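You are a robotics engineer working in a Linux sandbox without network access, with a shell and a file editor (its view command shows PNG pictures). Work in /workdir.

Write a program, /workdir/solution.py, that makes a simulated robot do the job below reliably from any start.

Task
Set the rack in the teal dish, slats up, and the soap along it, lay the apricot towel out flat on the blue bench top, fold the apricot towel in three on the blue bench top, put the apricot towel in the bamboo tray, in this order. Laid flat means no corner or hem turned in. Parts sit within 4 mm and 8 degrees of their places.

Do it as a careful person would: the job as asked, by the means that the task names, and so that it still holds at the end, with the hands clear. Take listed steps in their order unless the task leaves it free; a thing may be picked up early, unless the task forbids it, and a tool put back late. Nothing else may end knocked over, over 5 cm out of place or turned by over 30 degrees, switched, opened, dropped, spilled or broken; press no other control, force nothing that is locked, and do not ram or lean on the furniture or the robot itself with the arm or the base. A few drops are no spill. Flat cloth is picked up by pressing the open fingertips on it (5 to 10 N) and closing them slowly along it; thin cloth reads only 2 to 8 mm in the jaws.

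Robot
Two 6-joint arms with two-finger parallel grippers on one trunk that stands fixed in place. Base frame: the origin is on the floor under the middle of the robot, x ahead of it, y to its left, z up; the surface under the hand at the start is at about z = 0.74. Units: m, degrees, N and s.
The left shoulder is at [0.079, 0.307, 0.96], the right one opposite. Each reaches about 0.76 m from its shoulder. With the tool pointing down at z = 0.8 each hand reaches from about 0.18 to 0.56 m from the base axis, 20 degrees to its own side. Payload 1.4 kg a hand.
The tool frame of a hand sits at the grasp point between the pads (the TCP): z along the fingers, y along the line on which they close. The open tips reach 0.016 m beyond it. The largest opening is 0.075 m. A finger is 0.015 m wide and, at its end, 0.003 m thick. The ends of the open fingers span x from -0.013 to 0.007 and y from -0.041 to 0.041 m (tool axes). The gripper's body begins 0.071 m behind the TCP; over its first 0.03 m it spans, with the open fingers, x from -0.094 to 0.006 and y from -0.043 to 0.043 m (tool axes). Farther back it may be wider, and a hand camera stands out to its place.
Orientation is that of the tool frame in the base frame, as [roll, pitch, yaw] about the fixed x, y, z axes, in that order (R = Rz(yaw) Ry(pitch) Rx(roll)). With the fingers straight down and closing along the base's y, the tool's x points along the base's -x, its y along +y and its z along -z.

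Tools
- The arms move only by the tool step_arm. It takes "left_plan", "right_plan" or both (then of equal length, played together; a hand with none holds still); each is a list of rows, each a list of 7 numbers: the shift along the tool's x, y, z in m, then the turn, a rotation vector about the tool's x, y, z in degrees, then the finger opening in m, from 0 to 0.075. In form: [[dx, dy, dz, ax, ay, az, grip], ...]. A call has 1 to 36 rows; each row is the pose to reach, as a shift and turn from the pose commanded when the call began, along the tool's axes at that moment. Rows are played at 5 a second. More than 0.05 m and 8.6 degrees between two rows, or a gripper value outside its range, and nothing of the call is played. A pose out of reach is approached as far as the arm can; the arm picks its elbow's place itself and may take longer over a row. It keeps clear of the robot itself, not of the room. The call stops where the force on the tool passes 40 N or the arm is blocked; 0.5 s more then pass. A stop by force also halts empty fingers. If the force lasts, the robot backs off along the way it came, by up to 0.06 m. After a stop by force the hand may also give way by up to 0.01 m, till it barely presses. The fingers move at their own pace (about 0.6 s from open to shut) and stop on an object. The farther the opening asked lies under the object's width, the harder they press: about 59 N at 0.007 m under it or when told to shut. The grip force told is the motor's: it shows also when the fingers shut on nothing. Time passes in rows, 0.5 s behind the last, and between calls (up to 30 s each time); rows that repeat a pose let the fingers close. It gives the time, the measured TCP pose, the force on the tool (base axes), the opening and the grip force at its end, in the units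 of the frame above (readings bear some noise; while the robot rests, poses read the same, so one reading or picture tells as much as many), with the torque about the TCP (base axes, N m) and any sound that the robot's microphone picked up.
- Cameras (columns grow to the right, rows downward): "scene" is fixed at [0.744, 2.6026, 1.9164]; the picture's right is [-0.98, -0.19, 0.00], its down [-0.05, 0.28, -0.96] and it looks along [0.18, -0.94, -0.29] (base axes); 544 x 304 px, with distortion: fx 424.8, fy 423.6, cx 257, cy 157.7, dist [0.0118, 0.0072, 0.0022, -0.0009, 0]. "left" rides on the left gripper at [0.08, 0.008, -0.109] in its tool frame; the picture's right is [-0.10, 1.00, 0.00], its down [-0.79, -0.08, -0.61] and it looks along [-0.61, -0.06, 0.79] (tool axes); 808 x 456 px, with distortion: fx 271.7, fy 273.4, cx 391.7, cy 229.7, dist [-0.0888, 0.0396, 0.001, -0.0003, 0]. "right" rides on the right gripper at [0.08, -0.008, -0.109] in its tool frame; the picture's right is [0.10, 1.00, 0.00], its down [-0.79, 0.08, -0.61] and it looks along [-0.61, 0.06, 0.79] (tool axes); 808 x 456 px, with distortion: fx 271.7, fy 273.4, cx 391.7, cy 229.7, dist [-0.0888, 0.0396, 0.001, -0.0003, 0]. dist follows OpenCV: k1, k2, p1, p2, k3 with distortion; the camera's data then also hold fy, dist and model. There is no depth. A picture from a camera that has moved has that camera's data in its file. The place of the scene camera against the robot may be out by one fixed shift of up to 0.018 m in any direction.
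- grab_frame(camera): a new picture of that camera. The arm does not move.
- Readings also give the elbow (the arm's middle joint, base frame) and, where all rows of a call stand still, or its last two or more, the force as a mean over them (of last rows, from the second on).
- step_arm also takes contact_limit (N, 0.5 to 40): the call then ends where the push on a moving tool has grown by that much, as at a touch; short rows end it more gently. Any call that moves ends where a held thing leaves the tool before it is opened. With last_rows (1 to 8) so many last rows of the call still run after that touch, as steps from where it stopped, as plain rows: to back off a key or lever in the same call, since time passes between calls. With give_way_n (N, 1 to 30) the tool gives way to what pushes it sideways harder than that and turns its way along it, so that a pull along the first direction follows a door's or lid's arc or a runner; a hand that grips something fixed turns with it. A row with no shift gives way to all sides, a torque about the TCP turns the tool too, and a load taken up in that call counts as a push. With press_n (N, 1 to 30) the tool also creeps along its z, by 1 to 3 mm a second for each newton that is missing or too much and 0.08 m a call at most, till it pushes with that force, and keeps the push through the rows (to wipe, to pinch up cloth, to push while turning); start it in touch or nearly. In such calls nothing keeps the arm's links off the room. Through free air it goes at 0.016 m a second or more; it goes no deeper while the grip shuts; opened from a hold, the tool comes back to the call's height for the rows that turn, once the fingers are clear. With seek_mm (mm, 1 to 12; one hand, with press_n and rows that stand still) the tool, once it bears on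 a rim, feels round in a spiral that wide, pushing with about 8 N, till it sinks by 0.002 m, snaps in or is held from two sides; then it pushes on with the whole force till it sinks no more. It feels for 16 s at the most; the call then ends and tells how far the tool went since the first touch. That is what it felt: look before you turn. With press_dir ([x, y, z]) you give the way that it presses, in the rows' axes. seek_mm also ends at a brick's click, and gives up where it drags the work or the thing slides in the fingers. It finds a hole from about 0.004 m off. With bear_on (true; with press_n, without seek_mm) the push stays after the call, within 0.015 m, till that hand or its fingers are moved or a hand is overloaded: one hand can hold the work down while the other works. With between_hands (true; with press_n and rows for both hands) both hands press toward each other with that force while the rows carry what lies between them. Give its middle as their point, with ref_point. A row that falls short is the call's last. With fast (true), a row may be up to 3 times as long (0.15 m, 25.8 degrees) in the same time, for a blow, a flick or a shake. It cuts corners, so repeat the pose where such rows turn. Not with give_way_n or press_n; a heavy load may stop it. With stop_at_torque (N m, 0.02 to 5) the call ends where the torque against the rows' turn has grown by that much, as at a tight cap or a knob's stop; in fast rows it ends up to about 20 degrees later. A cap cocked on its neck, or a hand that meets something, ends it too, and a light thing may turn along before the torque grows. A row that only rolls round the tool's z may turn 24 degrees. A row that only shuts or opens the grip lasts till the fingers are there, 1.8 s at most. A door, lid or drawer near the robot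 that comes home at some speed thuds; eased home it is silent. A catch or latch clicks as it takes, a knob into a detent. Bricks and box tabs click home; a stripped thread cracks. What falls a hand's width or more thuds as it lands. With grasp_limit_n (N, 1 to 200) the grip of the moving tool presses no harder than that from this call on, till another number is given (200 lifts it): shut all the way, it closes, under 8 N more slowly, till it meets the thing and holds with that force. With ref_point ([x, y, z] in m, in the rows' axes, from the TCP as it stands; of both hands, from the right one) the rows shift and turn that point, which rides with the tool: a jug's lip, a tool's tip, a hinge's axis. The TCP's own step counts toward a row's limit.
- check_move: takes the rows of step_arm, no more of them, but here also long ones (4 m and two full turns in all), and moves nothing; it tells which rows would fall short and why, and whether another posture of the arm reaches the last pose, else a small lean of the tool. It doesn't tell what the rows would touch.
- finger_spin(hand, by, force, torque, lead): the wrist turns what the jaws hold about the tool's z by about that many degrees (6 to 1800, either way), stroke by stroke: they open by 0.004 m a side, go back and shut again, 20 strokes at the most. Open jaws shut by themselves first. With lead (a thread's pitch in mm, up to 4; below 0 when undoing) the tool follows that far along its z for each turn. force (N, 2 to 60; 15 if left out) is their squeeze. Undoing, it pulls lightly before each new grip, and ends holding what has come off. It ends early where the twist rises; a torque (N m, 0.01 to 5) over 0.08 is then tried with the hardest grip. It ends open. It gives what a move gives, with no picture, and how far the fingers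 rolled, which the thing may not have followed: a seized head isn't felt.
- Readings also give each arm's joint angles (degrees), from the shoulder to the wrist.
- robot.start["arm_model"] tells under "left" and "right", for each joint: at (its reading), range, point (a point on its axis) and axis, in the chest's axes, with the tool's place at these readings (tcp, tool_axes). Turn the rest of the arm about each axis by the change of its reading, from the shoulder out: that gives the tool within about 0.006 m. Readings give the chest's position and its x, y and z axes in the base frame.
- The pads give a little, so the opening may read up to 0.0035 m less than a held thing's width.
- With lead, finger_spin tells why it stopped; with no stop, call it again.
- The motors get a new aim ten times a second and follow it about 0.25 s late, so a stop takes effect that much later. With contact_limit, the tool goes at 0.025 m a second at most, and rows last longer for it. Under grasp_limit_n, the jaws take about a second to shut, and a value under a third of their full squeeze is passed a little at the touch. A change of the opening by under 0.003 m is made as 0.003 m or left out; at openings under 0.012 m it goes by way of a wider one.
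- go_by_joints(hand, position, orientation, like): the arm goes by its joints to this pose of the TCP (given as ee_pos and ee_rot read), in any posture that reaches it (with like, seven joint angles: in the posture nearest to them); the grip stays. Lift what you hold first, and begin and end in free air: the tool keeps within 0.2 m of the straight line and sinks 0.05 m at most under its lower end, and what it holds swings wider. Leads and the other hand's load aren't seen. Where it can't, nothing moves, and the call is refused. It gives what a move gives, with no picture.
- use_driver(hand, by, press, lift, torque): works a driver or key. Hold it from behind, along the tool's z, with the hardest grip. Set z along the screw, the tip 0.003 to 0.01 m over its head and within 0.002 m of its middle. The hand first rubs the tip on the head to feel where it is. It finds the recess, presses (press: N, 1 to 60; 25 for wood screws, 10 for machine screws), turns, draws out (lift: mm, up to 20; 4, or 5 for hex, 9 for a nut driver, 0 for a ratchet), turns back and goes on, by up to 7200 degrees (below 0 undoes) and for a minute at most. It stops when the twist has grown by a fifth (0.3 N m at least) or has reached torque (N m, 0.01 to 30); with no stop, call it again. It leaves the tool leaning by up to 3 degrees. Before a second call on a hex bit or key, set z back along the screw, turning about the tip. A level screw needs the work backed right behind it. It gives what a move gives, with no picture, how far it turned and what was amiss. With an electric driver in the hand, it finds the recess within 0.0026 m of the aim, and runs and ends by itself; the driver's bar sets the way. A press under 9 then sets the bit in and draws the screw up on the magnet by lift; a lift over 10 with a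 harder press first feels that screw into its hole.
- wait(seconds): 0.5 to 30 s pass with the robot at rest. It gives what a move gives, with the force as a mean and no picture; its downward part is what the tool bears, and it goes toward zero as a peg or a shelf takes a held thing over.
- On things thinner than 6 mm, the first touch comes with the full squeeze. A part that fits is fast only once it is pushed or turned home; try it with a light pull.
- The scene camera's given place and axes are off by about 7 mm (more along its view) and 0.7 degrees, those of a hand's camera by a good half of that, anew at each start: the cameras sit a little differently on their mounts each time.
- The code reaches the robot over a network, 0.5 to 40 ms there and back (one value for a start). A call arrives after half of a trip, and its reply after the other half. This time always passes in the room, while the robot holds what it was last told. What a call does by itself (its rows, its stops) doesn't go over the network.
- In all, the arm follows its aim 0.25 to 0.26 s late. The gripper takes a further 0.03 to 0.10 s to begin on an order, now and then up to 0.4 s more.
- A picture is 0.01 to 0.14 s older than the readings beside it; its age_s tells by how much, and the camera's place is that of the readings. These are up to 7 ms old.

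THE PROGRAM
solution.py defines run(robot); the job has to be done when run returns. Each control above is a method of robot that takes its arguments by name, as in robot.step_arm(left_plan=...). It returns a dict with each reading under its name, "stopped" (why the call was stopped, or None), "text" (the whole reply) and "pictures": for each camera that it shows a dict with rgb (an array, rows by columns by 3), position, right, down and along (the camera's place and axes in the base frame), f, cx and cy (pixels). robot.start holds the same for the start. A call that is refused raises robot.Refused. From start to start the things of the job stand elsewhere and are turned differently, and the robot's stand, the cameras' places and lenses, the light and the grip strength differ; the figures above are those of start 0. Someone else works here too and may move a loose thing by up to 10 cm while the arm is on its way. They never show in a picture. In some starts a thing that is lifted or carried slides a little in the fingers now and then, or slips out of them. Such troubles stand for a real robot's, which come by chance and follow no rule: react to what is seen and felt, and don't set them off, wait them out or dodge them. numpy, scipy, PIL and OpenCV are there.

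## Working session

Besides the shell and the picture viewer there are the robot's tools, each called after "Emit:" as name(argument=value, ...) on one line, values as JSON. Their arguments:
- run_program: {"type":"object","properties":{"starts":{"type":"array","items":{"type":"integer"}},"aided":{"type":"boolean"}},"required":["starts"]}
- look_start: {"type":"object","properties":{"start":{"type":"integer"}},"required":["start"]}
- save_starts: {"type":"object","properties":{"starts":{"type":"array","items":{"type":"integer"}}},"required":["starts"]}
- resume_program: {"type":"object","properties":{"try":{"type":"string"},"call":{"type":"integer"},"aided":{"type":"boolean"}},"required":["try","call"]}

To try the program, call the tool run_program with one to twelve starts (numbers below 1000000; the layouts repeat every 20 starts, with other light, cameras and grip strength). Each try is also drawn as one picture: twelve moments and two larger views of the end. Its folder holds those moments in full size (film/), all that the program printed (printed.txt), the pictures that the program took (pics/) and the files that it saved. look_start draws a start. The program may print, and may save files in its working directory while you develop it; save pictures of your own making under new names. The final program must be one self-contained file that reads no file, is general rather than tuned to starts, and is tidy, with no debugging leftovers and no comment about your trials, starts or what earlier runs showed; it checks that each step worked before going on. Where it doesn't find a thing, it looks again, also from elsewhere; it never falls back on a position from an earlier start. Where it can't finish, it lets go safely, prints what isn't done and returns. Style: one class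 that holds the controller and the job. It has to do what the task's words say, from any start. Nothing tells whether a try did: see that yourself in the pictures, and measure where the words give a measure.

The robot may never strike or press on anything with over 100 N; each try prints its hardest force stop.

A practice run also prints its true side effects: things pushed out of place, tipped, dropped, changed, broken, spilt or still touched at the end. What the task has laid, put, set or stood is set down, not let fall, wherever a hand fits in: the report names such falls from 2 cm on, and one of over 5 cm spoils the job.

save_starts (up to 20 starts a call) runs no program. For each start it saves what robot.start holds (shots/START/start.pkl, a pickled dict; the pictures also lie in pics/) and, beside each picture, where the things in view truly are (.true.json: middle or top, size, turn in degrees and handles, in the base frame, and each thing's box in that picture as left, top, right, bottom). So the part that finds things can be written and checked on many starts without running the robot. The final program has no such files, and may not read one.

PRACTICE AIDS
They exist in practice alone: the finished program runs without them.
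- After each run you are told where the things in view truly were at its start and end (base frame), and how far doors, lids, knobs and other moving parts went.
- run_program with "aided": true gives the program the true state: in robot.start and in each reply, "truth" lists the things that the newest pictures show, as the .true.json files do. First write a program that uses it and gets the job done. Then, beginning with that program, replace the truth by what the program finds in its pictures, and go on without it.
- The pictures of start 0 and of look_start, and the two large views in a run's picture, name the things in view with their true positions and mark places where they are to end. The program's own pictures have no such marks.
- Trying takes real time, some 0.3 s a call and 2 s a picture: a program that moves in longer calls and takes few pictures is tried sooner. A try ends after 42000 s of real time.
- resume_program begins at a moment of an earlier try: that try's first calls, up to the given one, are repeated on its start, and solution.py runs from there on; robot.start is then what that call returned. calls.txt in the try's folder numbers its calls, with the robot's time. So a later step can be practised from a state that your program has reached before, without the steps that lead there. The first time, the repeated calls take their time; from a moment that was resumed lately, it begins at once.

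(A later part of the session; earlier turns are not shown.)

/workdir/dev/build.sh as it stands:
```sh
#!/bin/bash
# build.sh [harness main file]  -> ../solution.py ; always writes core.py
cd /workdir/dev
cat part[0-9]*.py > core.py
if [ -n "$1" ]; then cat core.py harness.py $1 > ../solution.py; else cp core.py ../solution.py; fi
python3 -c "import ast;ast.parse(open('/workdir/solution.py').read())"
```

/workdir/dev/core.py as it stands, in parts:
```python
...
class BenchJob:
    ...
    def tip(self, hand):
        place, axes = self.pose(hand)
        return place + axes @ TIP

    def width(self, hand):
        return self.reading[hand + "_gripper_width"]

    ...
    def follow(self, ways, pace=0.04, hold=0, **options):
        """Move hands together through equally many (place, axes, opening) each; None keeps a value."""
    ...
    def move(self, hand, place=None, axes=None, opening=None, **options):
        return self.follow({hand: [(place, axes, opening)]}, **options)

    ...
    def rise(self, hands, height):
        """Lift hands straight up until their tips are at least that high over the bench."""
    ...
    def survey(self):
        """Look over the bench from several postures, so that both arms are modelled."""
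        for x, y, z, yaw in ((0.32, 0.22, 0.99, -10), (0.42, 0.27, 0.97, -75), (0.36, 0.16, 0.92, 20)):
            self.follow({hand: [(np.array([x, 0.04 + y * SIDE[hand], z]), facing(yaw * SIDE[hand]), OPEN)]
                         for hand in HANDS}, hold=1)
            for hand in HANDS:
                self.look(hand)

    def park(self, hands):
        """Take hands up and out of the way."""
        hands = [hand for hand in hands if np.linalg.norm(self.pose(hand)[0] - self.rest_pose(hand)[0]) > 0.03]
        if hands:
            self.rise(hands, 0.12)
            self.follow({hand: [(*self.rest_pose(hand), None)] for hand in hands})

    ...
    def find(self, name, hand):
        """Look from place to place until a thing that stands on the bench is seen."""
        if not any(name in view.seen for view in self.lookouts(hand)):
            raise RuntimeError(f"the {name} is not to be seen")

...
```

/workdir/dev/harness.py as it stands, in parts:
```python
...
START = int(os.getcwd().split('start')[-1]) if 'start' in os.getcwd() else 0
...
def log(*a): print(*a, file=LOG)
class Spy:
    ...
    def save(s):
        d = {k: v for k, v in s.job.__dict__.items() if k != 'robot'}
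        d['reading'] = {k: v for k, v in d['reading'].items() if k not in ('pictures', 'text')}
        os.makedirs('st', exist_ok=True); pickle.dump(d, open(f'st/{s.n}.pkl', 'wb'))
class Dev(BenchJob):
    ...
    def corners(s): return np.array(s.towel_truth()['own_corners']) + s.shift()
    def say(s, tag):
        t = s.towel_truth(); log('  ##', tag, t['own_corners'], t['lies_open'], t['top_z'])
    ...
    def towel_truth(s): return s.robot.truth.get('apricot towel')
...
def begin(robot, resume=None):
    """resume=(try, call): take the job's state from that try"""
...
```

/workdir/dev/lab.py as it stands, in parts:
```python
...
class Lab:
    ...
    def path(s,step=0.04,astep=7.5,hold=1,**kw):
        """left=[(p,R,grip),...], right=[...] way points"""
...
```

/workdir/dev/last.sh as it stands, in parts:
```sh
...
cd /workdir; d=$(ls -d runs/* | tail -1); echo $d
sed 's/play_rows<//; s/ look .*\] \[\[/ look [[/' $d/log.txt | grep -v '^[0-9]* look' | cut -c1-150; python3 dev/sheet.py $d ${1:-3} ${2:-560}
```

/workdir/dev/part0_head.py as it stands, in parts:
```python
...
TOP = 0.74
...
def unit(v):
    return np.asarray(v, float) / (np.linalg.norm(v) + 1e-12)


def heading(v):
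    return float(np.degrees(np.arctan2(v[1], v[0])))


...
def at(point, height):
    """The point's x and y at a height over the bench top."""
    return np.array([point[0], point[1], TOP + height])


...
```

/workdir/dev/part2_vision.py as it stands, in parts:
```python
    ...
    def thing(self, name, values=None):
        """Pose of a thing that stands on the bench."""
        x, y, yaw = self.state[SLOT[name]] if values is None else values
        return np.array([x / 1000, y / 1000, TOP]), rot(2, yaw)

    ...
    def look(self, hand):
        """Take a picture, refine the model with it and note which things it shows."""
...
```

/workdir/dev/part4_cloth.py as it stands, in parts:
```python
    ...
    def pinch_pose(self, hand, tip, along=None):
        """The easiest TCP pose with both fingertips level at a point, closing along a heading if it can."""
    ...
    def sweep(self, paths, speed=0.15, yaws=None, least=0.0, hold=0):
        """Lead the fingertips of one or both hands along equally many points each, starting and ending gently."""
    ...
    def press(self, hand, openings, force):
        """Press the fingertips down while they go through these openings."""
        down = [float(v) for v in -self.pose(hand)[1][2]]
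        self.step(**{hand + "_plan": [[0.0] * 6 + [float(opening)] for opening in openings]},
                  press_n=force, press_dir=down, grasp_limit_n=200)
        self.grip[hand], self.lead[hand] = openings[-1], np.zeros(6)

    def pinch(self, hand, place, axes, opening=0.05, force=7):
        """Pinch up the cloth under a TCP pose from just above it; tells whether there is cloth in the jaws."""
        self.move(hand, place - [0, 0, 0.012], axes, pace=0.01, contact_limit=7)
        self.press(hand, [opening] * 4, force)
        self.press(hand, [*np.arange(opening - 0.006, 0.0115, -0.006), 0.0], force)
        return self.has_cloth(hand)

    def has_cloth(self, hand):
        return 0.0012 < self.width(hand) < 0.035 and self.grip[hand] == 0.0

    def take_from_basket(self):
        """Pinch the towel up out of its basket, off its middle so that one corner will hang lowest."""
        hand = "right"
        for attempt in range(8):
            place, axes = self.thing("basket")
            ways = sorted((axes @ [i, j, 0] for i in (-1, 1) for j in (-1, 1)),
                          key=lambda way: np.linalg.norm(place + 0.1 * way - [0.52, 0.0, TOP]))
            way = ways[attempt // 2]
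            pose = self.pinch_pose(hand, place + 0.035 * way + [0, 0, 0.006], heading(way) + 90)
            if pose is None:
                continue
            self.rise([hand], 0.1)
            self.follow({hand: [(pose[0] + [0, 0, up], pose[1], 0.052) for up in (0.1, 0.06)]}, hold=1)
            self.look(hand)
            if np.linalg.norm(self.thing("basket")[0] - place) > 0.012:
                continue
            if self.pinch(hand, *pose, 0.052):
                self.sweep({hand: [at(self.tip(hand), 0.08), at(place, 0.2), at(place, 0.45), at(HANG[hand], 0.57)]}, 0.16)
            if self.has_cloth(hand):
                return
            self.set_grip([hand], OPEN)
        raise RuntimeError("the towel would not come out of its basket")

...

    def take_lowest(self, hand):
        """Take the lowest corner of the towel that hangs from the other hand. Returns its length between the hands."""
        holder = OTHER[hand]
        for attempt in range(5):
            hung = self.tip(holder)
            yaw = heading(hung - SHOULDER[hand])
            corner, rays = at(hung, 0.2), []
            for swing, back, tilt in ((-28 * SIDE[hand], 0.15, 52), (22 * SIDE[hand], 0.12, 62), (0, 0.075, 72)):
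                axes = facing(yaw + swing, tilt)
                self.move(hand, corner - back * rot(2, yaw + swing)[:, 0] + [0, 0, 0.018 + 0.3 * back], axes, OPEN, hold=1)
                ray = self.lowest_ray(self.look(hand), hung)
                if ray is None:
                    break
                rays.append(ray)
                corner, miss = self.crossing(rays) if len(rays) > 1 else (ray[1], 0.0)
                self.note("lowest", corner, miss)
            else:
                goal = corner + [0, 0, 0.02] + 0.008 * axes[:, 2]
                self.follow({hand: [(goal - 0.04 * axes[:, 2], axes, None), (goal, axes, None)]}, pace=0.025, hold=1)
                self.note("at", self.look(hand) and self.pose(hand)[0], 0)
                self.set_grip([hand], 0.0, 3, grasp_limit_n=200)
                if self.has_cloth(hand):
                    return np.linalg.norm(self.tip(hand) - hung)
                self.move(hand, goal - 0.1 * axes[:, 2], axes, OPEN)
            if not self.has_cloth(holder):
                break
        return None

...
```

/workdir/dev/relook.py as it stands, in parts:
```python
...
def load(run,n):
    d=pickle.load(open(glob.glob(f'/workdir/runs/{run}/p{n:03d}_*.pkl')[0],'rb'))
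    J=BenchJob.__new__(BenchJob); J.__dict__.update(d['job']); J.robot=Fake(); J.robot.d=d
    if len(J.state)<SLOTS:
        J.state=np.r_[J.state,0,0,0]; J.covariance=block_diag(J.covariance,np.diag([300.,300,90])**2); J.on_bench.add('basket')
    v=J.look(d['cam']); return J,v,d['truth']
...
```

View /tmp/z.png

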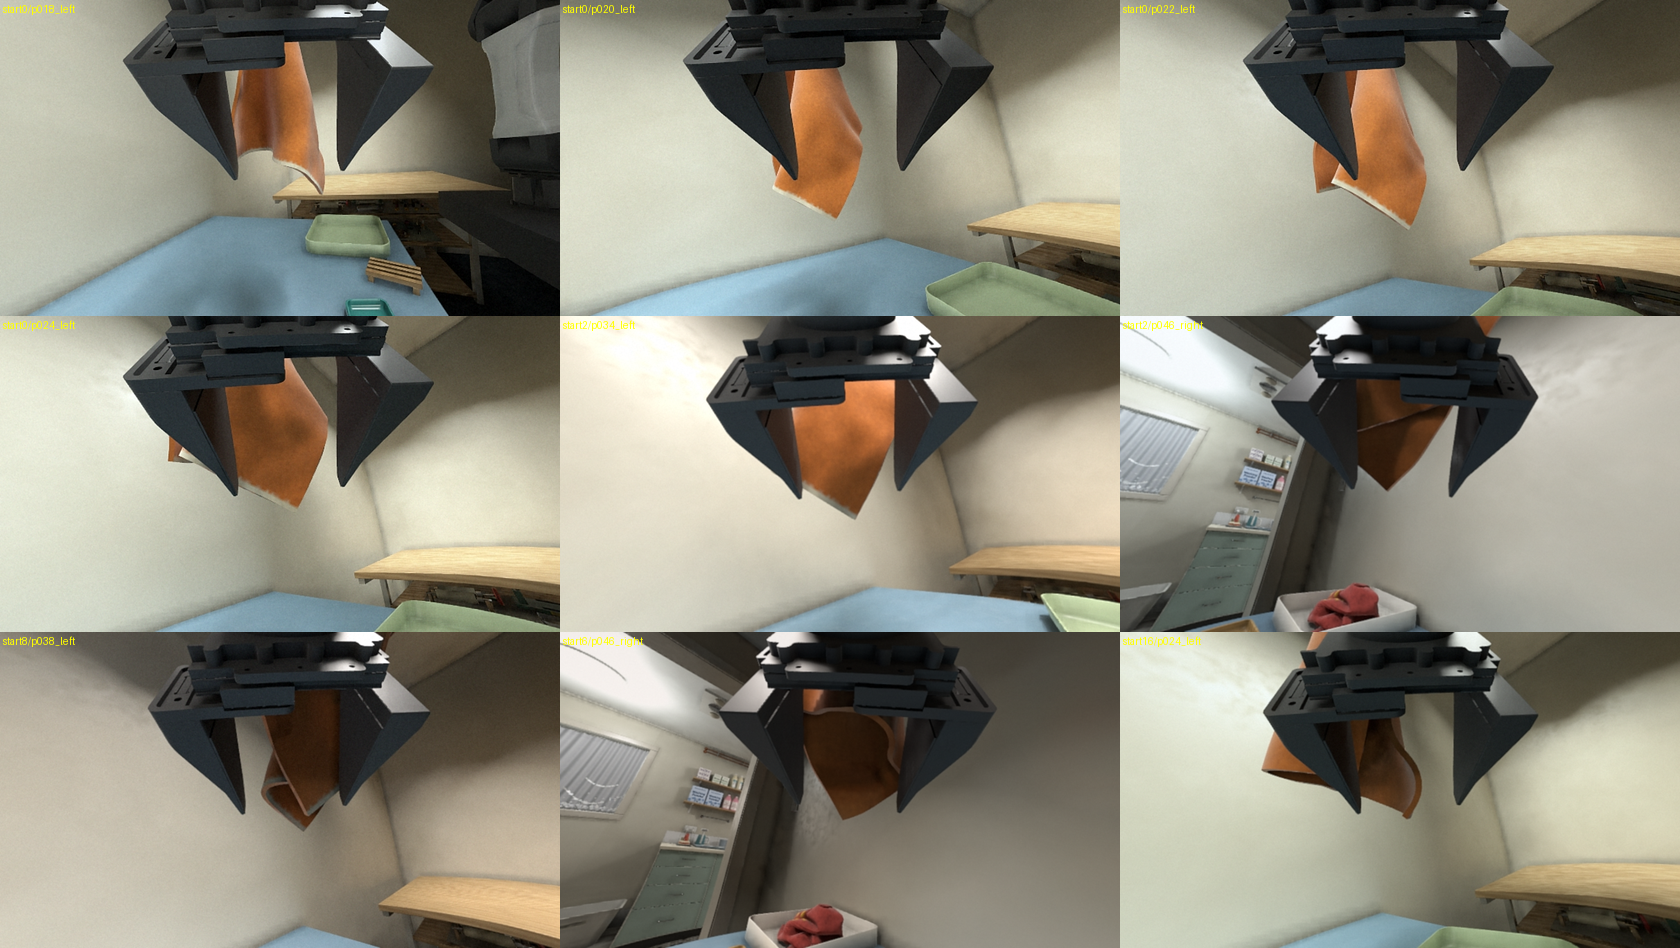

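```bash
cd /workdir/dev; cp part4_cloth.py old_air_cloth.txt; python3 - <<'E'
c=open('part4_cloth.py').read()
a=c.index('    def pinch(self'); b=c.index('    def has_cloth')
c=c[:a]+'''    def pinch(self, hand, place, axes, opening=0.05, force=7, pile=0.006):
        """Pinch up cloth that lies up to pile high under a TCP pose, from just above; tells whether it is in the jaws."""
        self.move(hand, place + [0, 0, pile + 0.004], axes, opening, pace=0.015)
        for _ in range(3):
            self.press(hand, [opening] * 8, force)
            if self.tip(hand)[2] - TOP < pile + 0.004:
                self.press(hand, [*np.arange(opening - 0.006, 0.0115, -0.006), 0.0], force)
                self.grip[hand] = 0.0
                return self.has_cloth(hand)
        return False

'''+c[b:]
c=c.replace("0.035 * way + [0, 0, 0.006], heading","0.035 * way, heading").replace("self.pinch(hand, *pose, 0.052)","self.pinch(hand, *pose, 0.052, pile=0.024)")
c=c.replace("for up in (0.1, 0.06)","for up in (0.11, 0.07)")
c=c[:c.index('    def take_lowest')].rstrip()+'\n'
open('part4_cloth.py','w').write(c)
E
cat > g_common.py <<'E'
def done(J):
    J.robot.save(); t=J.towel_truth(); print(J.robot.n,'w',J.width('left'),J.width('right'),'sim',J.robot.time,'real', round(time.time() - J.robot.t0))
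def grab(J,h,pt,along=None,op=0.05,force=7,pile=.008):
    o=J.pinch_pose(h,at(pt,0),along); log('  pinch pose',h,pt,along,o and (round(heading(o[1][:,1])-90),round(np.degrees(np.arccos(-o[1][2,2])))))
    if o is None: raise RuntimeError('no pinch pose')
    p,R=o
    J.rise([h],0.09); J.follow({h:[(p+[0,0,.09],R,op),(p+[0,0,.05],R,op)]},hold=1); J.look(h)
    ok=J.pinch(h,p,R,op,force,pile); J.look(h); J.say('pinched %s %.4f'%(ok,J.width(h))); return ok
def prep(J):
    J.survey(); J.park(['left'])
    if 'basket' not in J.found: J.find('basket','right')
    if 'tray' not in J.found: J.find('tray','left')
def near(J,h):
    K=J.corners(); d=np.linalg.norm(K-J.tip(h),axis=1); return 'ABCD'[d.argmin()]+' %.3f'%d.min()
E
cat > /tmp/m.py <<'E'
def run(robot):
    J = begin(robot); V=START//20%2
    try:
        prep(J); J.take_from_basket(); J.say('hung')
        K=J.corners(); i=K[:,2].argmin(); n=J.tip('right')[2]-K[i,2]; D=J.thing('dish')[0]
        if V==0:
            x=max(.52,D[0]+.16); y=np.sqrt(.70**2-(x-.06)**2)-.3; a=np.array([x,min(y,.2)]); u=np.array([0,-1.])
        else:
            y=max(.14,D[1]+.17); a=np.array([.06+np.sqrt(.71**2-(y+.3)**2),y]); u=np.array([-1.,0])
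        J.sweep({'right':[at(a,n+.09),at(a,n+.01),at(a+u*.08,n-.05),at(a+u*.26,n-.16)]},.13); J.say('laid')
        K=J.corners(); p=J.pinch_pose('left',at(K[i],0))
        J.move('left',p[0]+[-.03,.03,.12],p[1],hold=1); J.look('left')
        w=unit((J.tip('right')-K[i])*[1,1,0])
        if grab(J,'left',K[i]+w*.028,heading(w)+(90 if START//40%2 else 0),.05):
            t=J.tip('left'); m=np.array([.55,.1])
            J.sweep({'left':[at(t,.06),at(m+[0,.15],.36)],'right':[J.tip('right')+[0,0,.05],at(m-[0,.15],.4)]},.14); J.say('diag L '+near(J,'left')+' R '+near(J,'right')); J.look('left')
    except RuntimeError as e: print(e)
    done(J)
E
cat g_common.py /tmp/m.py > m.py; ./build.sh m.py
```

```text
(no output)
```

Emit:
run_program(starts=[0,22,48,71,16,25,46,63], aided=true)

```text
start 0: the program ran to its end; ended at 53 s after 27 calls; force stops 0; side effects: apricot towel is still touched; picture: runs/014_start0/film.png
truly, at the start (base frame, m): teal soap dish middle [0.384, -0.089, 0.748], turned 101.0 degrees; slatted soap rack middle [0.335, -0.215, 0.751], turned -17.0 degrees; lavender guest soap middle [0.389, 0.048, 0.752], turned -44.0 degrees; apricot towel middle [0.417, -0.38, 0.76], its own corners [[0.327, -0.283, 0.769], [0.322, -0.463, 0.747], [0.497, -0.479, 0.782], [0.511, -0.29, 0.747]], 31% lying open; blue bench top top [0.628, 0.07, 0.74], turned -90.0 degrees; guest tray top [0.472, 0.482, 0.745], turned -92.0 degrees; towel basket middle [0.419, -0.38, 0.757], turned -92.0 degrees; bamboo tray middle [0.472, 0.482, 0.75], turned -92.0 degrees
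truly, at the end (base frame, m): teal soap dish middle [0.384, -0.089, 0.748], turned 101.0 degrees; slatted soap rack middle [0.335, -0.215, 0.751], turned -17.0 degrees; lavender guest soap middle [0.389, 0.048, 0.752], turned -44.0 degrees; apricot towel middle [0.547, 0.054, 1.052], its own corners [[0.572, 0.191, 0.935], [0.546, 0.27, 1.051], [0.57, -0.118, 0.977], [0.592, 0.01, 1.093]], 21% lying open; blue bench top top [0.628, 0.07, 0.74], turned -90.0 degrees; guest tray top [0.472, 0.482, 0.745], turned -92.0 degrees; bamboo tray middle [0.472, 0.482, 0.75], turned -92.0 degrees
27 w 0.0082 0.0044 sim 53.3 real 559

start 22: the program ran to its end; ended at 41 s after 26 calls; force stops 0; side effects: apricot towel is still touched; picture: runs/014_start22/film.png
truly, at the start (base frame, m): teal soap dish middle [0.275, -0.085, 0.748], turned -85.0 degrees; slatted soap rack middle [0.272, -0.209, 0.751], turned -92.0 degrees; lavender guest soap middle [0.289, 0.054, 0.752], turned 110.0 degrees; apricot towel middle [0.328, -0.382, 0.76], its own corners [[0.225, -0.3, 0.769], [0.247, -0.479, 0.747], [0.423, -0.468, 0.782], [0.408, -0.279, 0.747]], 31% lying open; blue bench top top [0.528, 0.07, 0.74], turned -90.0 degrees; guest tray top [0.37, 0.478, 0.745], turned -85.0 degrees; towel basket middle [0.33, -0.382, 0.757], turned -83.0 degrees
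truly, at the end (base frame, m): teal soap dish middle [0.275, -0.085, 0.748], turned -85.0 degrees; slatted soap rack middle [0.272, -0.209, 0.751], turned -92.0 degrees; lavender guest soap middle [0.289, 0.054, 0.752], turned 110.0 degrees; apricot towel middle [0.397, 0.13, 0.818], its own corners [[0.515, 0.189, 0.748], [0.477, 0.138, 0.742], [0.447, 0.171, 0.768], [0.404, 0.159, 0.852]], 20% lying open; blue bench top top [0.528, 0.07, 0.74], turned -90.0 degrees; guest tray top [0.37, 0.478, 0.745], turned -85.0 degrees; bamboo tray middle [0.37, 0.478, 0.75], turned -85.0 degrees; flush valve board middle [0.538, 0.07, 0.548], turned -90.0 degrees; small red t-shirt middle [0.718, 0.508, 0.774], its own corners (two of the hem, then the upper outer ends) [[0.729, 0.477, 0.752], [0.736, 0.502, 0.745], [0.804, 0.567, 0.745], [0.618, 0.482, 0.746]], the middle of its top edge [0.701, 0.553, 0.746], 22% lying open; dry washing basket middle [0.716, 0.508, 0.765], turned -90.0 degrees
26 w 0.05 0.0041 sim 40.8 real 360

start 48: the program ran to its end; ended at 51 s after 26 calls; force stops 0; side effects: apricot towel is still touched; picture: runs/014_start48/film.png
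truly, at the start (base frame, m): teal soap dish middle [0.404, -0.127, 0.748], turned -80.0 degrees; slatted soap rack middle [0.401, -0.27, 0.751], turned -75.0 degrees; lavender guest soap middle [0.417, 0.038, 0.752], turned -66.0 degrees; apricot towel middle [0.505, -0.445, 0.76], its own corners [[0.408, -0.356, 0.769], [0.418, -0.536, 0.747], [0.594, -0.537, 0.782], [0.592, -0.347, 0.747]], 30% lying open; guest tray top [0.53, 0.359, 0.745], turned -86.0 degrees; bamboo tray middle [0.53, 0.359, 0.75], turned -86.0 degrees; towel basket middle [0.507, -0.445, 0.757], turned -87.0 degrees
truly, at the end (base frame, m): teal soap dish middle [0.404, -0.127, 0.748], turned -80.0 degrees; slatted soap rack middle [0.401, -0.27, 0.751], turned -75.0 degrees; lavender guest soap middle [0.417, 0.038, 0.752], turned -66.0 degrees; apricot towel middle [0.54, -0.041, 0.809], its own corners [[0.587, 0.098, 0.743], [0.493, 0.042, 0.743], [0.546, -0.011, 0.755], [0.597, -0.082, 0.772]], 23% lying open; guest tray top [0.53, 0.359, 0.745], turned -86.0 degrees; bamboo tray middle [0.53, 0.359, 0.75], turned -86.0 degrees; flush valve board middle [0.688, 0.02, 0.548], turned -90.0 degrees; towel basket middle [0.507, -0.445, 0.757], turned -87.0 degrees
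26 w 0.05 0.0034 sim 50.6 real 467

start 71: the program ran to its end; ended at 44 s after 26 calls; force stops 0; side effects: apricot towel is still touched; picture: runs/014_start71/film.png
truly, at the start (base frame, m): teal soap dish middle [0.431, 0.084, 0.748], turned 41.0 degrees; slatted soap rack middle [0.416, -0.059, 0.751], turned 56.0 degrees; lavender guest soap middle [0.392, 0.199, 0.752], turned 64.0 degrees; apricot towel middle [0.481, -0.249, 0.76], its own corners [[0.397, -0.148, 0.769], [0.382, -0.328, 0.747], [0.556, -0.353, 0.782], [0.58, -0.164, 0.747]], 31% lying open; blue bench top top [0.678, 0.22, 0.74], turned -90.0 degrees; guest tray top [0.532, 0.622, 0.745], turned -89.0 degrees; towel basket middle [0.483, -0.25, 0.757], turned -95.0 degrees
truly, at the end (base frame, m): teal soap dish middle [0.431, 0.084, 0.748], turned 41.0 degrees; slatted soap rack middle [0.416, -0.059, 0.751], turned 56.0 degrees; lavender guest soap middle [0.392, 0.199, 0.752], turned 64.0 degrees; apricot towel middle [0.291, 0.265, 0.819], its own corners [[0.414, 0.313, 0.754], [0.428, 0.287, 0.746], [0.319, 0.307, 0.773], [0.218, 0.331, 0.912]], 20% lying open; blue bench top top [0.678, 0.22, 0.74], turned -90.0 degrees; guest tray top [0.532, 0.622, 0.745], turned -89.0 degrees; bamboo tray middle [0.532, 0.622, 0.75], turned -89.0 degrees
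26 w 0.05 0.0054 sim 44.2 real 419

start 16: the program ran to its end; ended at 54 s after 27 calls; force stops 0; side effects: apricot towel is still touched; picture: runs/014_start16/film.png
truly, at the start (base frame, m): teal soap dish middle [0.425, 0.071, 0.748], turned -166.0 degrees; slatted soap rack middle [0.421, -0.135, 0.751], turned 114.0 degrees; lavender guest soap middle [0.422, 0.183, 0.752], turned -92.0 degrees; apricot towel middle [0.594, -0.266, 0.76], its own corners [[0.485, -0.192, 0.769], [0.521, -0.369, 0.747], [0.696, -0.344, 0.782], [0.665, -0.156, 0.747]], 31% lying open; blue bench top top [0.678, 0.17, 0.74], turned -90.0 degrees; guest tray top [0.515, 0.531, 0.745], turned -93.0 degrees; bamboo tray middle [0.515, 0.531, 0.75], turned -93.0 degrees
truly, at the end (base frame, m): teal soap dish middle [0.425, 0.071, 0.748], turned -166.0 degrees; slatted soap rack middle [0.421, -0.135, 0.751], turned 114.0 degrees; lavender guest soap middle [0.422, 0.183, 0.752], turned -92.0 degrees; apricot towel middle [0.566, 0.069, 1.065], its own corners [[0.478, -0.054, 1.04], [0.571, -0.061, 0.954], [0.589, 0.236, 1.051], [0.545, 0.254, 1.056]], 27% lying open; blue bench top top [0.678, 0.17, 0.74], turned -90.0 degrees; guest tray top [0.515, 0.531, 0.745], turned -93.0 degrees; towel basket middle [0.596, -0.265, 0.757], turned -78.0 degrees
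27 w 0.0077 0.0083 sim 54.3 real 582

start 25: the program ran to its end; ended at 40 s after 26 calls; force stops 0; side effects: apricot towel is still touched; picture: runs/014_start25/film.png
truly, at the start (base frame, m): teal soap dish middle [0.446, 0.018, 0.748], turned -78.0 degrees; slatted soap rack middle [0.386, -0.11, 0.751], turned -95.0 degrees; lavender guest soap middle [0.418, 0.133, 0.752], turned -7.0 degrees; apricot towel middle [0.573, -0.253, 0.76], its own corners [[0.508, -0.139, 0.769], [0.462, -0.313, 0.747], [0.629, -0.368, 0.782], [0.685, -0.186, 0.747]], 31% lying open; blue bench top top [0.678, 0.17, 0.74], turned -90.0 degrees; guest tray top [0.528, 0.512, 0.745], turned -97.0 degrees; bamboo tray middle [0.528, 0.512, 0.75], turned -97.0 degrees
truly, at the end (base frame, m): teal soap dish middle [0.446, 0.018, 0.748], turned -78.0 degrees; slatted soap rack middle [0.386, -0.11, 0.751], turned -95.0 degrees; lavender guest soap middle [0.418, 0.133, 0.752], turned -7.0 degrees; apricot towel middle [0.381, 0.204, 0.796], its own corners [[0.279, 0.138, 0.776], [0.415, 0.173, 0.776], [0.562, 0.225, 0.743], [0.5, 0.168, 0.743]], 28% lying open; blue bench top top [0.678, 0.17, 0.74], turned -90.0 degrees; guest tray top [0.528, 0.512, 0.745], turned -97.0 degrees; bamboo tray middle [0.528, 0.512, 0.75], turned -97.0 degrees; flush valve board middle [0.688, 0.17, 0.548], turned -90.0 degrees
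26 w 0.05 0.0068 sim 39.7 real 369

start 46: the program ran to its end; ended at 59 s after 27 calls; force stops 0; side effects: apricot towel is still touched; picture: runs/014_start46/film.png
truly, at the start (base frame, m): teal soap dish middle [0.337, -0.116, 0.748], turned 12.0 degrees; slatted soap rack middle [0.307, -0.271, 0.751], turned -137.0 degrees; lavender guest soap middle [0.303, 0.044, 0.752], turned 62.0 degrees; apricot towel middle [0.512, -0.345, 0.76], its own corners [[0.381, -0.328, 0.769], [0.493, -0.469, 0.747], [0.637, -0.369, 0.782], [0.526, -0.215, 0.747]], 32% lying open; blue bench top top [0.578, 0.02, 0.74], turned -90.0 degrees; guest tray top [0.435, 0.388, 0.745], turned -89.0 degrees; bamboo tray middle [0.435, 0.388, 0.75], turned -89.0 degrees; towel basket middle [0.513, -0.343, 0.757], turned -52.0 degrees
truly, at the end (base frame, m): teal soap dish middle [0.337, -0.116, 0.748], turned 12.0 degrees; slatted soap rack middle [0.307, -0.271, 0.751], turned -137.0 degrees; lavender guest soap middle [0.303, 0.044, 0.752], turned 62.0 degrees; apricot towel middle [0.569, 0.081, 1.052], its own corners [[0.557, 0.252, 1.086], [0.529, 0.255, 1.055], [0.597, -0.075, 0.966], [0.619, -0.053, 1.122]], 24% lying open; blue bench top top [0.578, 0.02, 0.74], turned -90.0 degrees; guest tray top [0.435, 0.388, 0.745], turned -89.0 degrees; bamboo tray middle [0.435, 0.388, 0.75], turned -89.0 degrees; small red t-shirt middle [0.771, 0.463, 0.774], its own corners (two of the hem, then the upper outer ends) [[0.782, 0.431, 0.752], [0.789, 0.457, 0.745], [0.858, 0.521, 0.745], [0.671, 0.438, 0.746]], the middle of its top edge [0.755, 0.507, 0.746], 21% lying open; dry washing basket middle [0.77, 0.463, 0.765], turned -91.0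 degrees
27 w 0.0057 0.0062 sim 58.6 real 536

start 63: the program ran to its end; ended at 49 s after 26 calls; force stops 0; side effects: apricot towel is still touched; picture: runs/014_start63/film.png
truly, at the start (base frame, m): teal soap dish middle [0.348, -0.039, 0.748], turned 94.0 degrees; slatted soap rack middle [0.32, -0.168, 0.751], turned -91.0 degrees; lavender guest soap middle [0.328, 0.106, 0.752], turned 91.0 degrees; apricot towel middle [0.43, -0.345, 0.76], its own corners [[0.351, -0.239, 0.769], [0.327, -0.418, 0.747], [0.5, -0.452, 0.782], [0.533, -0.265, 0.747]], 31% lying open; blue bench top top [0.578, 0.12, 0.74], turned -90.0 degrees; guest tray top [0.423, 0.463, 0.745], turned -94.0 degrees; towel basket middle [0.432, -0.345, 0.757], turned -98.0 degrees; bamboo tray middle [0.423, 0.463, 0.75], turned -94.0 degrees
truly, at the end (base frame, m): lavender guest soap middle [0.328, 0.106, 0.752], turned 91.0 degrees; apricot towel middle [0.414, 0.157, 0.837], its own corners [[0.458, 0.114, 0.743], [0.59, 0.13, 0.75], [0.432, 0.123, 0.828], [0.359, 0.217, 0.977]], 28% lying open; blue bench top top [0.578, 0.12, 0.74], turned -90.0 degrees; guest tray top [0.423, 0.463, 0.745], turned -94.0 degrees; bamboo tray middle [0.423, 0.463, 0.75], turned -94.0 degrees; flush valve board middle [0.588, 0.12, 0.548], turned -90.0 degrees
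26 w 0.0499 0.0075 sim 48.9 real 501
```

```bash
cd /workdir; cat > dev/sh.py <<'E'
import sys,glob,pickle,os
from PIL import Image,ImageDraw
# sh.py cols width run:idx,idx ...   (idx: python index into the run's pictures, or pNN)
cols=int(sys.argv[1]); w=int(sys.argv[2]); fs=[]
for a in sys.argv[3:]:
    r,ix=a.split(':')
    for d in sorted(glob.glob(f'/workdir/runs/{r}'),key=lambda d:int(d.split('start')[-1])):
        P=sorted(glob.glob(d+'/p*.pkl'))
        for i in ix.split(','):
            if '~' in i: lo,hi=i.split('~'); fs+=[p for p in P if int(lo)<=int(os.path.basename(p)[1:4])<=int(hi or 999)]
            elif i[0]=='p': fs+=glob.glob(f'{d}/p{int(i[1:]):03d}_*.pkl')
            else: fs.append(P[int(i)])
h=w*456//808
im=Image.new('RGB',(w*cols,h*((len(fs)+cols-1)//cols)))
for i,f in enumerate(fs):
    a=Image.fromarray(pickle.load(open(f,'rb'))['pic']['rgb']).resize((w,h),Image.LANCZOS).rotate(180)
    ImageDraw.Draw(a).text((3,3),f.split('start')[-1][:-4],fill=(255,255,0)); im.paste(a,(w*(i%cols),h*(i//cols)))
im.save('/tmp/z.png')
E
for r in runs/014*; do echo $r; grep -v '^[0-9]* look' $r/log.txt | sed 's/play_rows<//' | tail -n +5| grep -E '## (pinched|diag)|pinch pose|stopped|press<pinch<grab' | cut -c1-110; done; python3 dev/sh.py 4 440 '014*:p19,p21'; ls runs/014_start0/*.pkl runs/014_start22/*.pkl | tail -22
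```

```text
runs/014_start0
15 20.2 press<pinch<take_from_basket 7 R[ 0.462 -0.345  0.02 ] w0.0205 F[1.9, -0.5, 1.1] stopped in row 5 (rig
  pinch pose left [0.518 0.131 0.743] -78.24882232100168 (10, 3)
23 41.6 press<pinch<grab 8 L[0.52  0.13  0.005] w0.0500 F[0.0, 1.2, 5.7] 
24 48.9 press<pinch<grab 7 L[0.523 0.122 0.004] w0.0082 F[-3.4, 1.3, 8.7] 
  ## pinched True 0.0082 [[0.57, 0.09, 0.744], [0.516, 0.126, 0.742], [0.577, -0.13, 0.795], [0.588, -0.01, 0.
  ## diag L B 0.040 R D 0.079 [[0.571, 0.192, 0.935], [0.546, 0.27, 1.052], [0.569, -0.119, 0.978], [0.593, 0.
runs/014_start16
  pinch pose left [0.62  0.151 0.743] -96.68832846900237 (-7, 24)
23 46.5 press<pinch<grab 8 L[0.623 0.148 0.011] w0.0500 F[-3.0, -0.4, 6.9] 
24 50.0 press<pinch<grab 7 L[0.633 0.142 0.01 ] w0.0083 F[-1.0, -0.2, 8.4] 
  ## pinched True 0.0083 [[0.497, -0.103, 0.751], [0.544, 0.016, 0.747], [0.641, 0.144, 0.742], [0.619, 0.169,
  ## diag L D 0.032 R A 0.112 [[0.478, -0.055, 1.04], [0.57, -0.061, 0.954], [0.589, 0.236, 1.051], [0.545, 0.
runs/014_start22
15 20.6 press<pinch<take_from_basket 7 R[ 0.358 -0.347  0.016] w0.0146 F[0.2, -1.0, 0.9] stopped in row 6 (rig
  pinch pose left [0.449 0.139 0.742] 177.41822503264666 (-90, 0)
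23 39.4 press<pinch<grab 8 L[0.397 0.237 0.146] w0.0500 F[-2.5, 1.0, -0.8] 
24 40.1 press<pinch<grab 8 L[0.397 0.237 0.146] w0.0500 F[-1.5, 0.8, 0.2] 
25 40.8 press<pinch<grab 8 L[0.397 0.237 0.146] w0.0500 F[-1.5, 0.1, -0.6] 
  ## pinched False 0.0500 [[0.515, 0.189, 0.748], [0.477, 0.138, 0.742], [0.447, 0.171, 0.768], [0.404, 0.159,
runs/014_start25
15 20.4 press<pinch<take_from_basket 7 R[ 0.566 -0.21   0.02 ] w0.0148 F[2.9, -0.5, 1.1] stopped in row 6 (rig
  pinch pose left [0.539 0.223 0.743] -172.04815558181627 (-84, 0)
23 38.1 press<pinch<grab 8 L[0.508 0.269 0.125] w0.0500 F[-3.8, 1.1, -1.2] 
24 39.0 press<pinch<grab 8 L[0.509 0.269 0.123] w0.0500 F[-0.3, 0.3, 0.8] 
25 39.7 press<pinch<grab 8 L[0.51  0.269 0.123] w0.0500 F[-0.8, 0.3, 1.7] 
  ## pinched False 0.0500 [[0.279, 0.138, 0.776], [0.415, 0.173, 0.776], [0.562, 0.225, 0.743], [0.5, 0.168, 0
runs/014_start46
  pinch pose left [0.533 0.153 0.743] -2.1459996272543407 (-92, 0)
23 44.6 press<pinch<grab 8 L[0.53  0.152 0.004] w0.0499 F[-1.5, 1.1, 5.5] 
24 53.3 press<pinch<grab 7 L[0.548 0.15  0.003] w0.0073 F[-0.2, -0.7, 8.7] 
  ## pinched True 0.0073 [[0.543, 0.141, 0.763], [0.543, 0.178, 0.758], [0.567, -0.065, 0.799], [0.596, -0.057
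  ## diag L A 0.026 R D 0.070 [[0.557, 0.252, 1.086], [0.529, 0.255, 1.055], [0.597, -0.075, 0.966], [0.619, -
runs/014_start48
  pinch pose left [0.516 0.022 0.743] 33.49588713633807 (-54, 12)
23 46.4 press<pinch<grab 8 L[0.488 0.051 0.08 ] w0.0500 F[0.4, 0.6, 1.6] 
24 48.5 press<pinch<grab 8 L[0.489 0.05  0.057] w0.0500 F[-0.9, -0.1, 0.9] 
25 50.6 press<pinch<grab 8 L[0.49  0.049 0.032] w0.0500 F[-0.2, -0.1, 0.9] 
  ## pinched False 0.0500 [[0.587, 0.098, 0.743], [0.493, 0.042, 0.743], [0.546, -0.011, 0.755], [0.598, -0.08
runs/014_start63
  pinch pose left [0.558 0.128 0.75 ] 264.51685199032727 (-4, 12)
23 44.6 press<pinch<grab 8 L[0.509 0.2   0.117] w0.0499 F[2.8, 0.7, 1.6] 
24 46.7 press<pinch<grab 8 L[0.509 0.2   0.091] w0.0499 F[-1.2, 1.0, 1.5] 
25 48.9 press<pinch<grab 8 L[0.509 0.2   0.066] w0.0499 F[0.2, 0.0, 0.6] 
  ## pinched False 0.0499 [[0.458, 0.114, 0.743], [0.59, 0.13, 0.75], [0.432, 0.123, 0.828], [0.359, 0.217, 0.
runs/014_start71
  pinch pose left [0.395 0.284 0.746] -81.49400563305466 (5, 0)
23 42.7 press<pinch<grab 8 L[0.387 0.323 0.134] w0.0500 F[-1.6, -0.5, 0.2] 
24 43.5 press<pinch<grab 8 L[0.389 0.323 0.133] w0.0500 F[-1.9, 0.4, 0.0] 
25 44.2 press<pinch<grab 8 L[0.389 0.323 0.133] w0.0500 F[-0.6, -0.1, 0.4] 
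  ## pinched False 0.0500 [[0.414, 0.313, 0.754], [0.428, 0.287, 0.746], [0.319, 0.307, 0.773], [0.218, 0.331,
runs/014_start0/p002_left.pkl
runs/014_start0/p003_right.pkl
runs/014_start0/p005_left.pkl
runs/014_start0/p006_right.pkl
runs/014_start0/p008_left.pkl
runs/014_start0/p009_right.pkl
runs/014_start0/p012_right.pkl
runs/014_start0/p019_left.pkl
runs/014_start0/p021_left.pkl
runs/014_start0/p025_left.pkl
runs/014_start0/p027_left.pkl
runs/014_start22/p002_left.pkl
runs/014_start22/p003_right.pkl
runs/014_start22/p005_left.pkl
runs/014_start22/p006_right.pkl
runs/014_start22/p008_left.pkl
runs/014_start22/p009_right.pkl
runs/014_start22/p012_right.pkl
runs/014_start22/p019_left.pkl
runs/014_start22/p021_left.pkl
runs/014_start22/p026_left.pkl
```

```bash
cd /workdir; for r in 014_start22 014_start48 014_start63; do grep -v '^[0-9]* look' runs/$r/log.txt | sed 's/play_rows<//' | tail -n 10 | cut -c1-170; grep -i -m3 -E 'short|near|itself|clear' runs/$r/calls.txt | cut -c1-300; done; tail -8 runs/014_start22/calls.txt | cut -c1-400
```

```text
17 34.4 sweep 31 R[0.361 0.144 0.191] w0.0041 F[5.6, 8.3, 1.9] 
  ## laid [[0.515, 0.189, 0.748], [0.477, 0.138, 0.742], [0.442, 0.175, 0.765], [0.399, 0.167, 0.851]] 0.2 0.934
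18 36.2 move 9 L[0.396 0.235 0.143] w0.0750 F[-3.9, 0.9, 0.0] 
  pinch pose left [0.449 0.139 0.742] 177.41822503264666 (-90, 0)
20 37.7 grab 12 L[0.397 0.237 0.146] w0.0500 F[-2.2, 0.7, -0.1] 
22 38.6 move<pinch 12 L[0.397 0.237 0.146] w0.0500 F[-2.8, 0.1, -1.6] 
23 39.4 press<pinch<grab 8 L[0.397 0.237 0.146] w0.0500 F[-2.5, 1.0, -0.8] 
24 40.1 press<pinch<grab 8 L[0.397 0.237 0.146] w0.0500 F[-1.5, 0.8, 0.2] 
25 40.8 press<pinch<grab 8 L[0.397 0.237 0.146] w0.0500 F[-1.5, 0.1, -0.6] 
  ## pinched False 0.0500 [[0.515, 0.189, 0.748], [0.477, 0.138, 0.742], [0.447, 0.171, 0.768], [0.404, 0.159, 0.852]] 0.2 0.935
17 39.2 sweep 31 R[ 0.576 -0.07   0.197] w0.0034 F[2.5, 0.9, 0.5] 
  ## laid [[0.587, 0.099, 0.743], [0.492, 0.044, 0.743], [0.545, -0.01, 0.755], [0.59, -0.086, 0.771]] 0.23 0.938
18 42.0 move 11 L[0.468 0.073 0.119] w0.0750 F[-5.2, 2.7, -0.7] 
  pinch pose left [0.516 0.022 0.743] 33.49588713633807 (-54, 12)
20 43.2 grab 6 L[0.487 0.05  0.107] w0.0500 F[-7.4, 4.3, -0.9] 
22 44.2 move<pinch 7 L[0.486 0.052 0.105] w0.0500 F[-3.6, 2.8, -0.6] 
23 46.4 press<pinch<grab 8 L[0.488 0.051 0.08 ] w0.0500 F[0.4, 0.6, 1.6] 
24 48.5 press<pinch<grab 8 L[0.489 0.05  0.057] w0.0500 F[-0.9, -0.1, 0.9] 
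25 50.6 press<pinch<grab 8 L[0.49  0.049 0.032] w0.0500 F[-0.2, -0.1, 0.9] 
  ## pinched False 0.0500 [[0.587, 0.098, 0.743], [0.493, 0.042, 0.743], [0.546, -0.011, 0.755], [0.598, -0.082, 0.772]] 0.23 0.938
17 37.6 sweep 30 R[0.36  0.147 0.249] w0.0075 F[-4.2, -6.8, -3.4] 
  ## laid [[0.459, 0.114, 0.743], [0.59, 0.13, 0.75], [0.428, 0.117, 0.826], [0.357, 0.215, 0.976]] 0.28 1.018
18 40.0 move 11 L[0.505 0.2   0.139] w0.0751 F[2.3, -0.4, -0.1] 
  pinch pose left [0.558 0.128 0.75 ] 264.51685199032727 (-4, 12)
20 41.5 grab 5 L[0.506 0.201 0.139] w0.0499 F[-1.3, 0.2, 1.1] 
22 42.4 move<pinch 11 L[0.507 0.2   0.139] w0.0499 F[-1.5, 0.6, 0.1] 
23 44.6 press<pinch<grab 8 L[0.509 0.2   0.117] w0.0499 F[2.8, 0.7, 1.6] 
24 46.7 press<pinch<grab 8 L[0.509 0.2   0.091] w0.0499 F[-1.2, 1.0, 1.5] 
25 48.9 press<pinch<grab 8 L[0.509 0.2   0.066] w0.0499 F[0.2, 0.0, 0.6] 
  ## pinched False 0.0499 [[0.458, 0.114, 0.743], [0.59, 0.13, 0.75], [0.432, 0.123, 0.828], [0.359, 0.217, 0.977]] 0.28 1.018
19 36.2 s grab_frame
20 37.7 s step_arm
21 37.7 s grab_frame
22 38.6 s step_arm
23 39.4 s step_arm
24 40.1 s step_arm
25 40.8 s step_arm
26 40.8 s grab_frame
```

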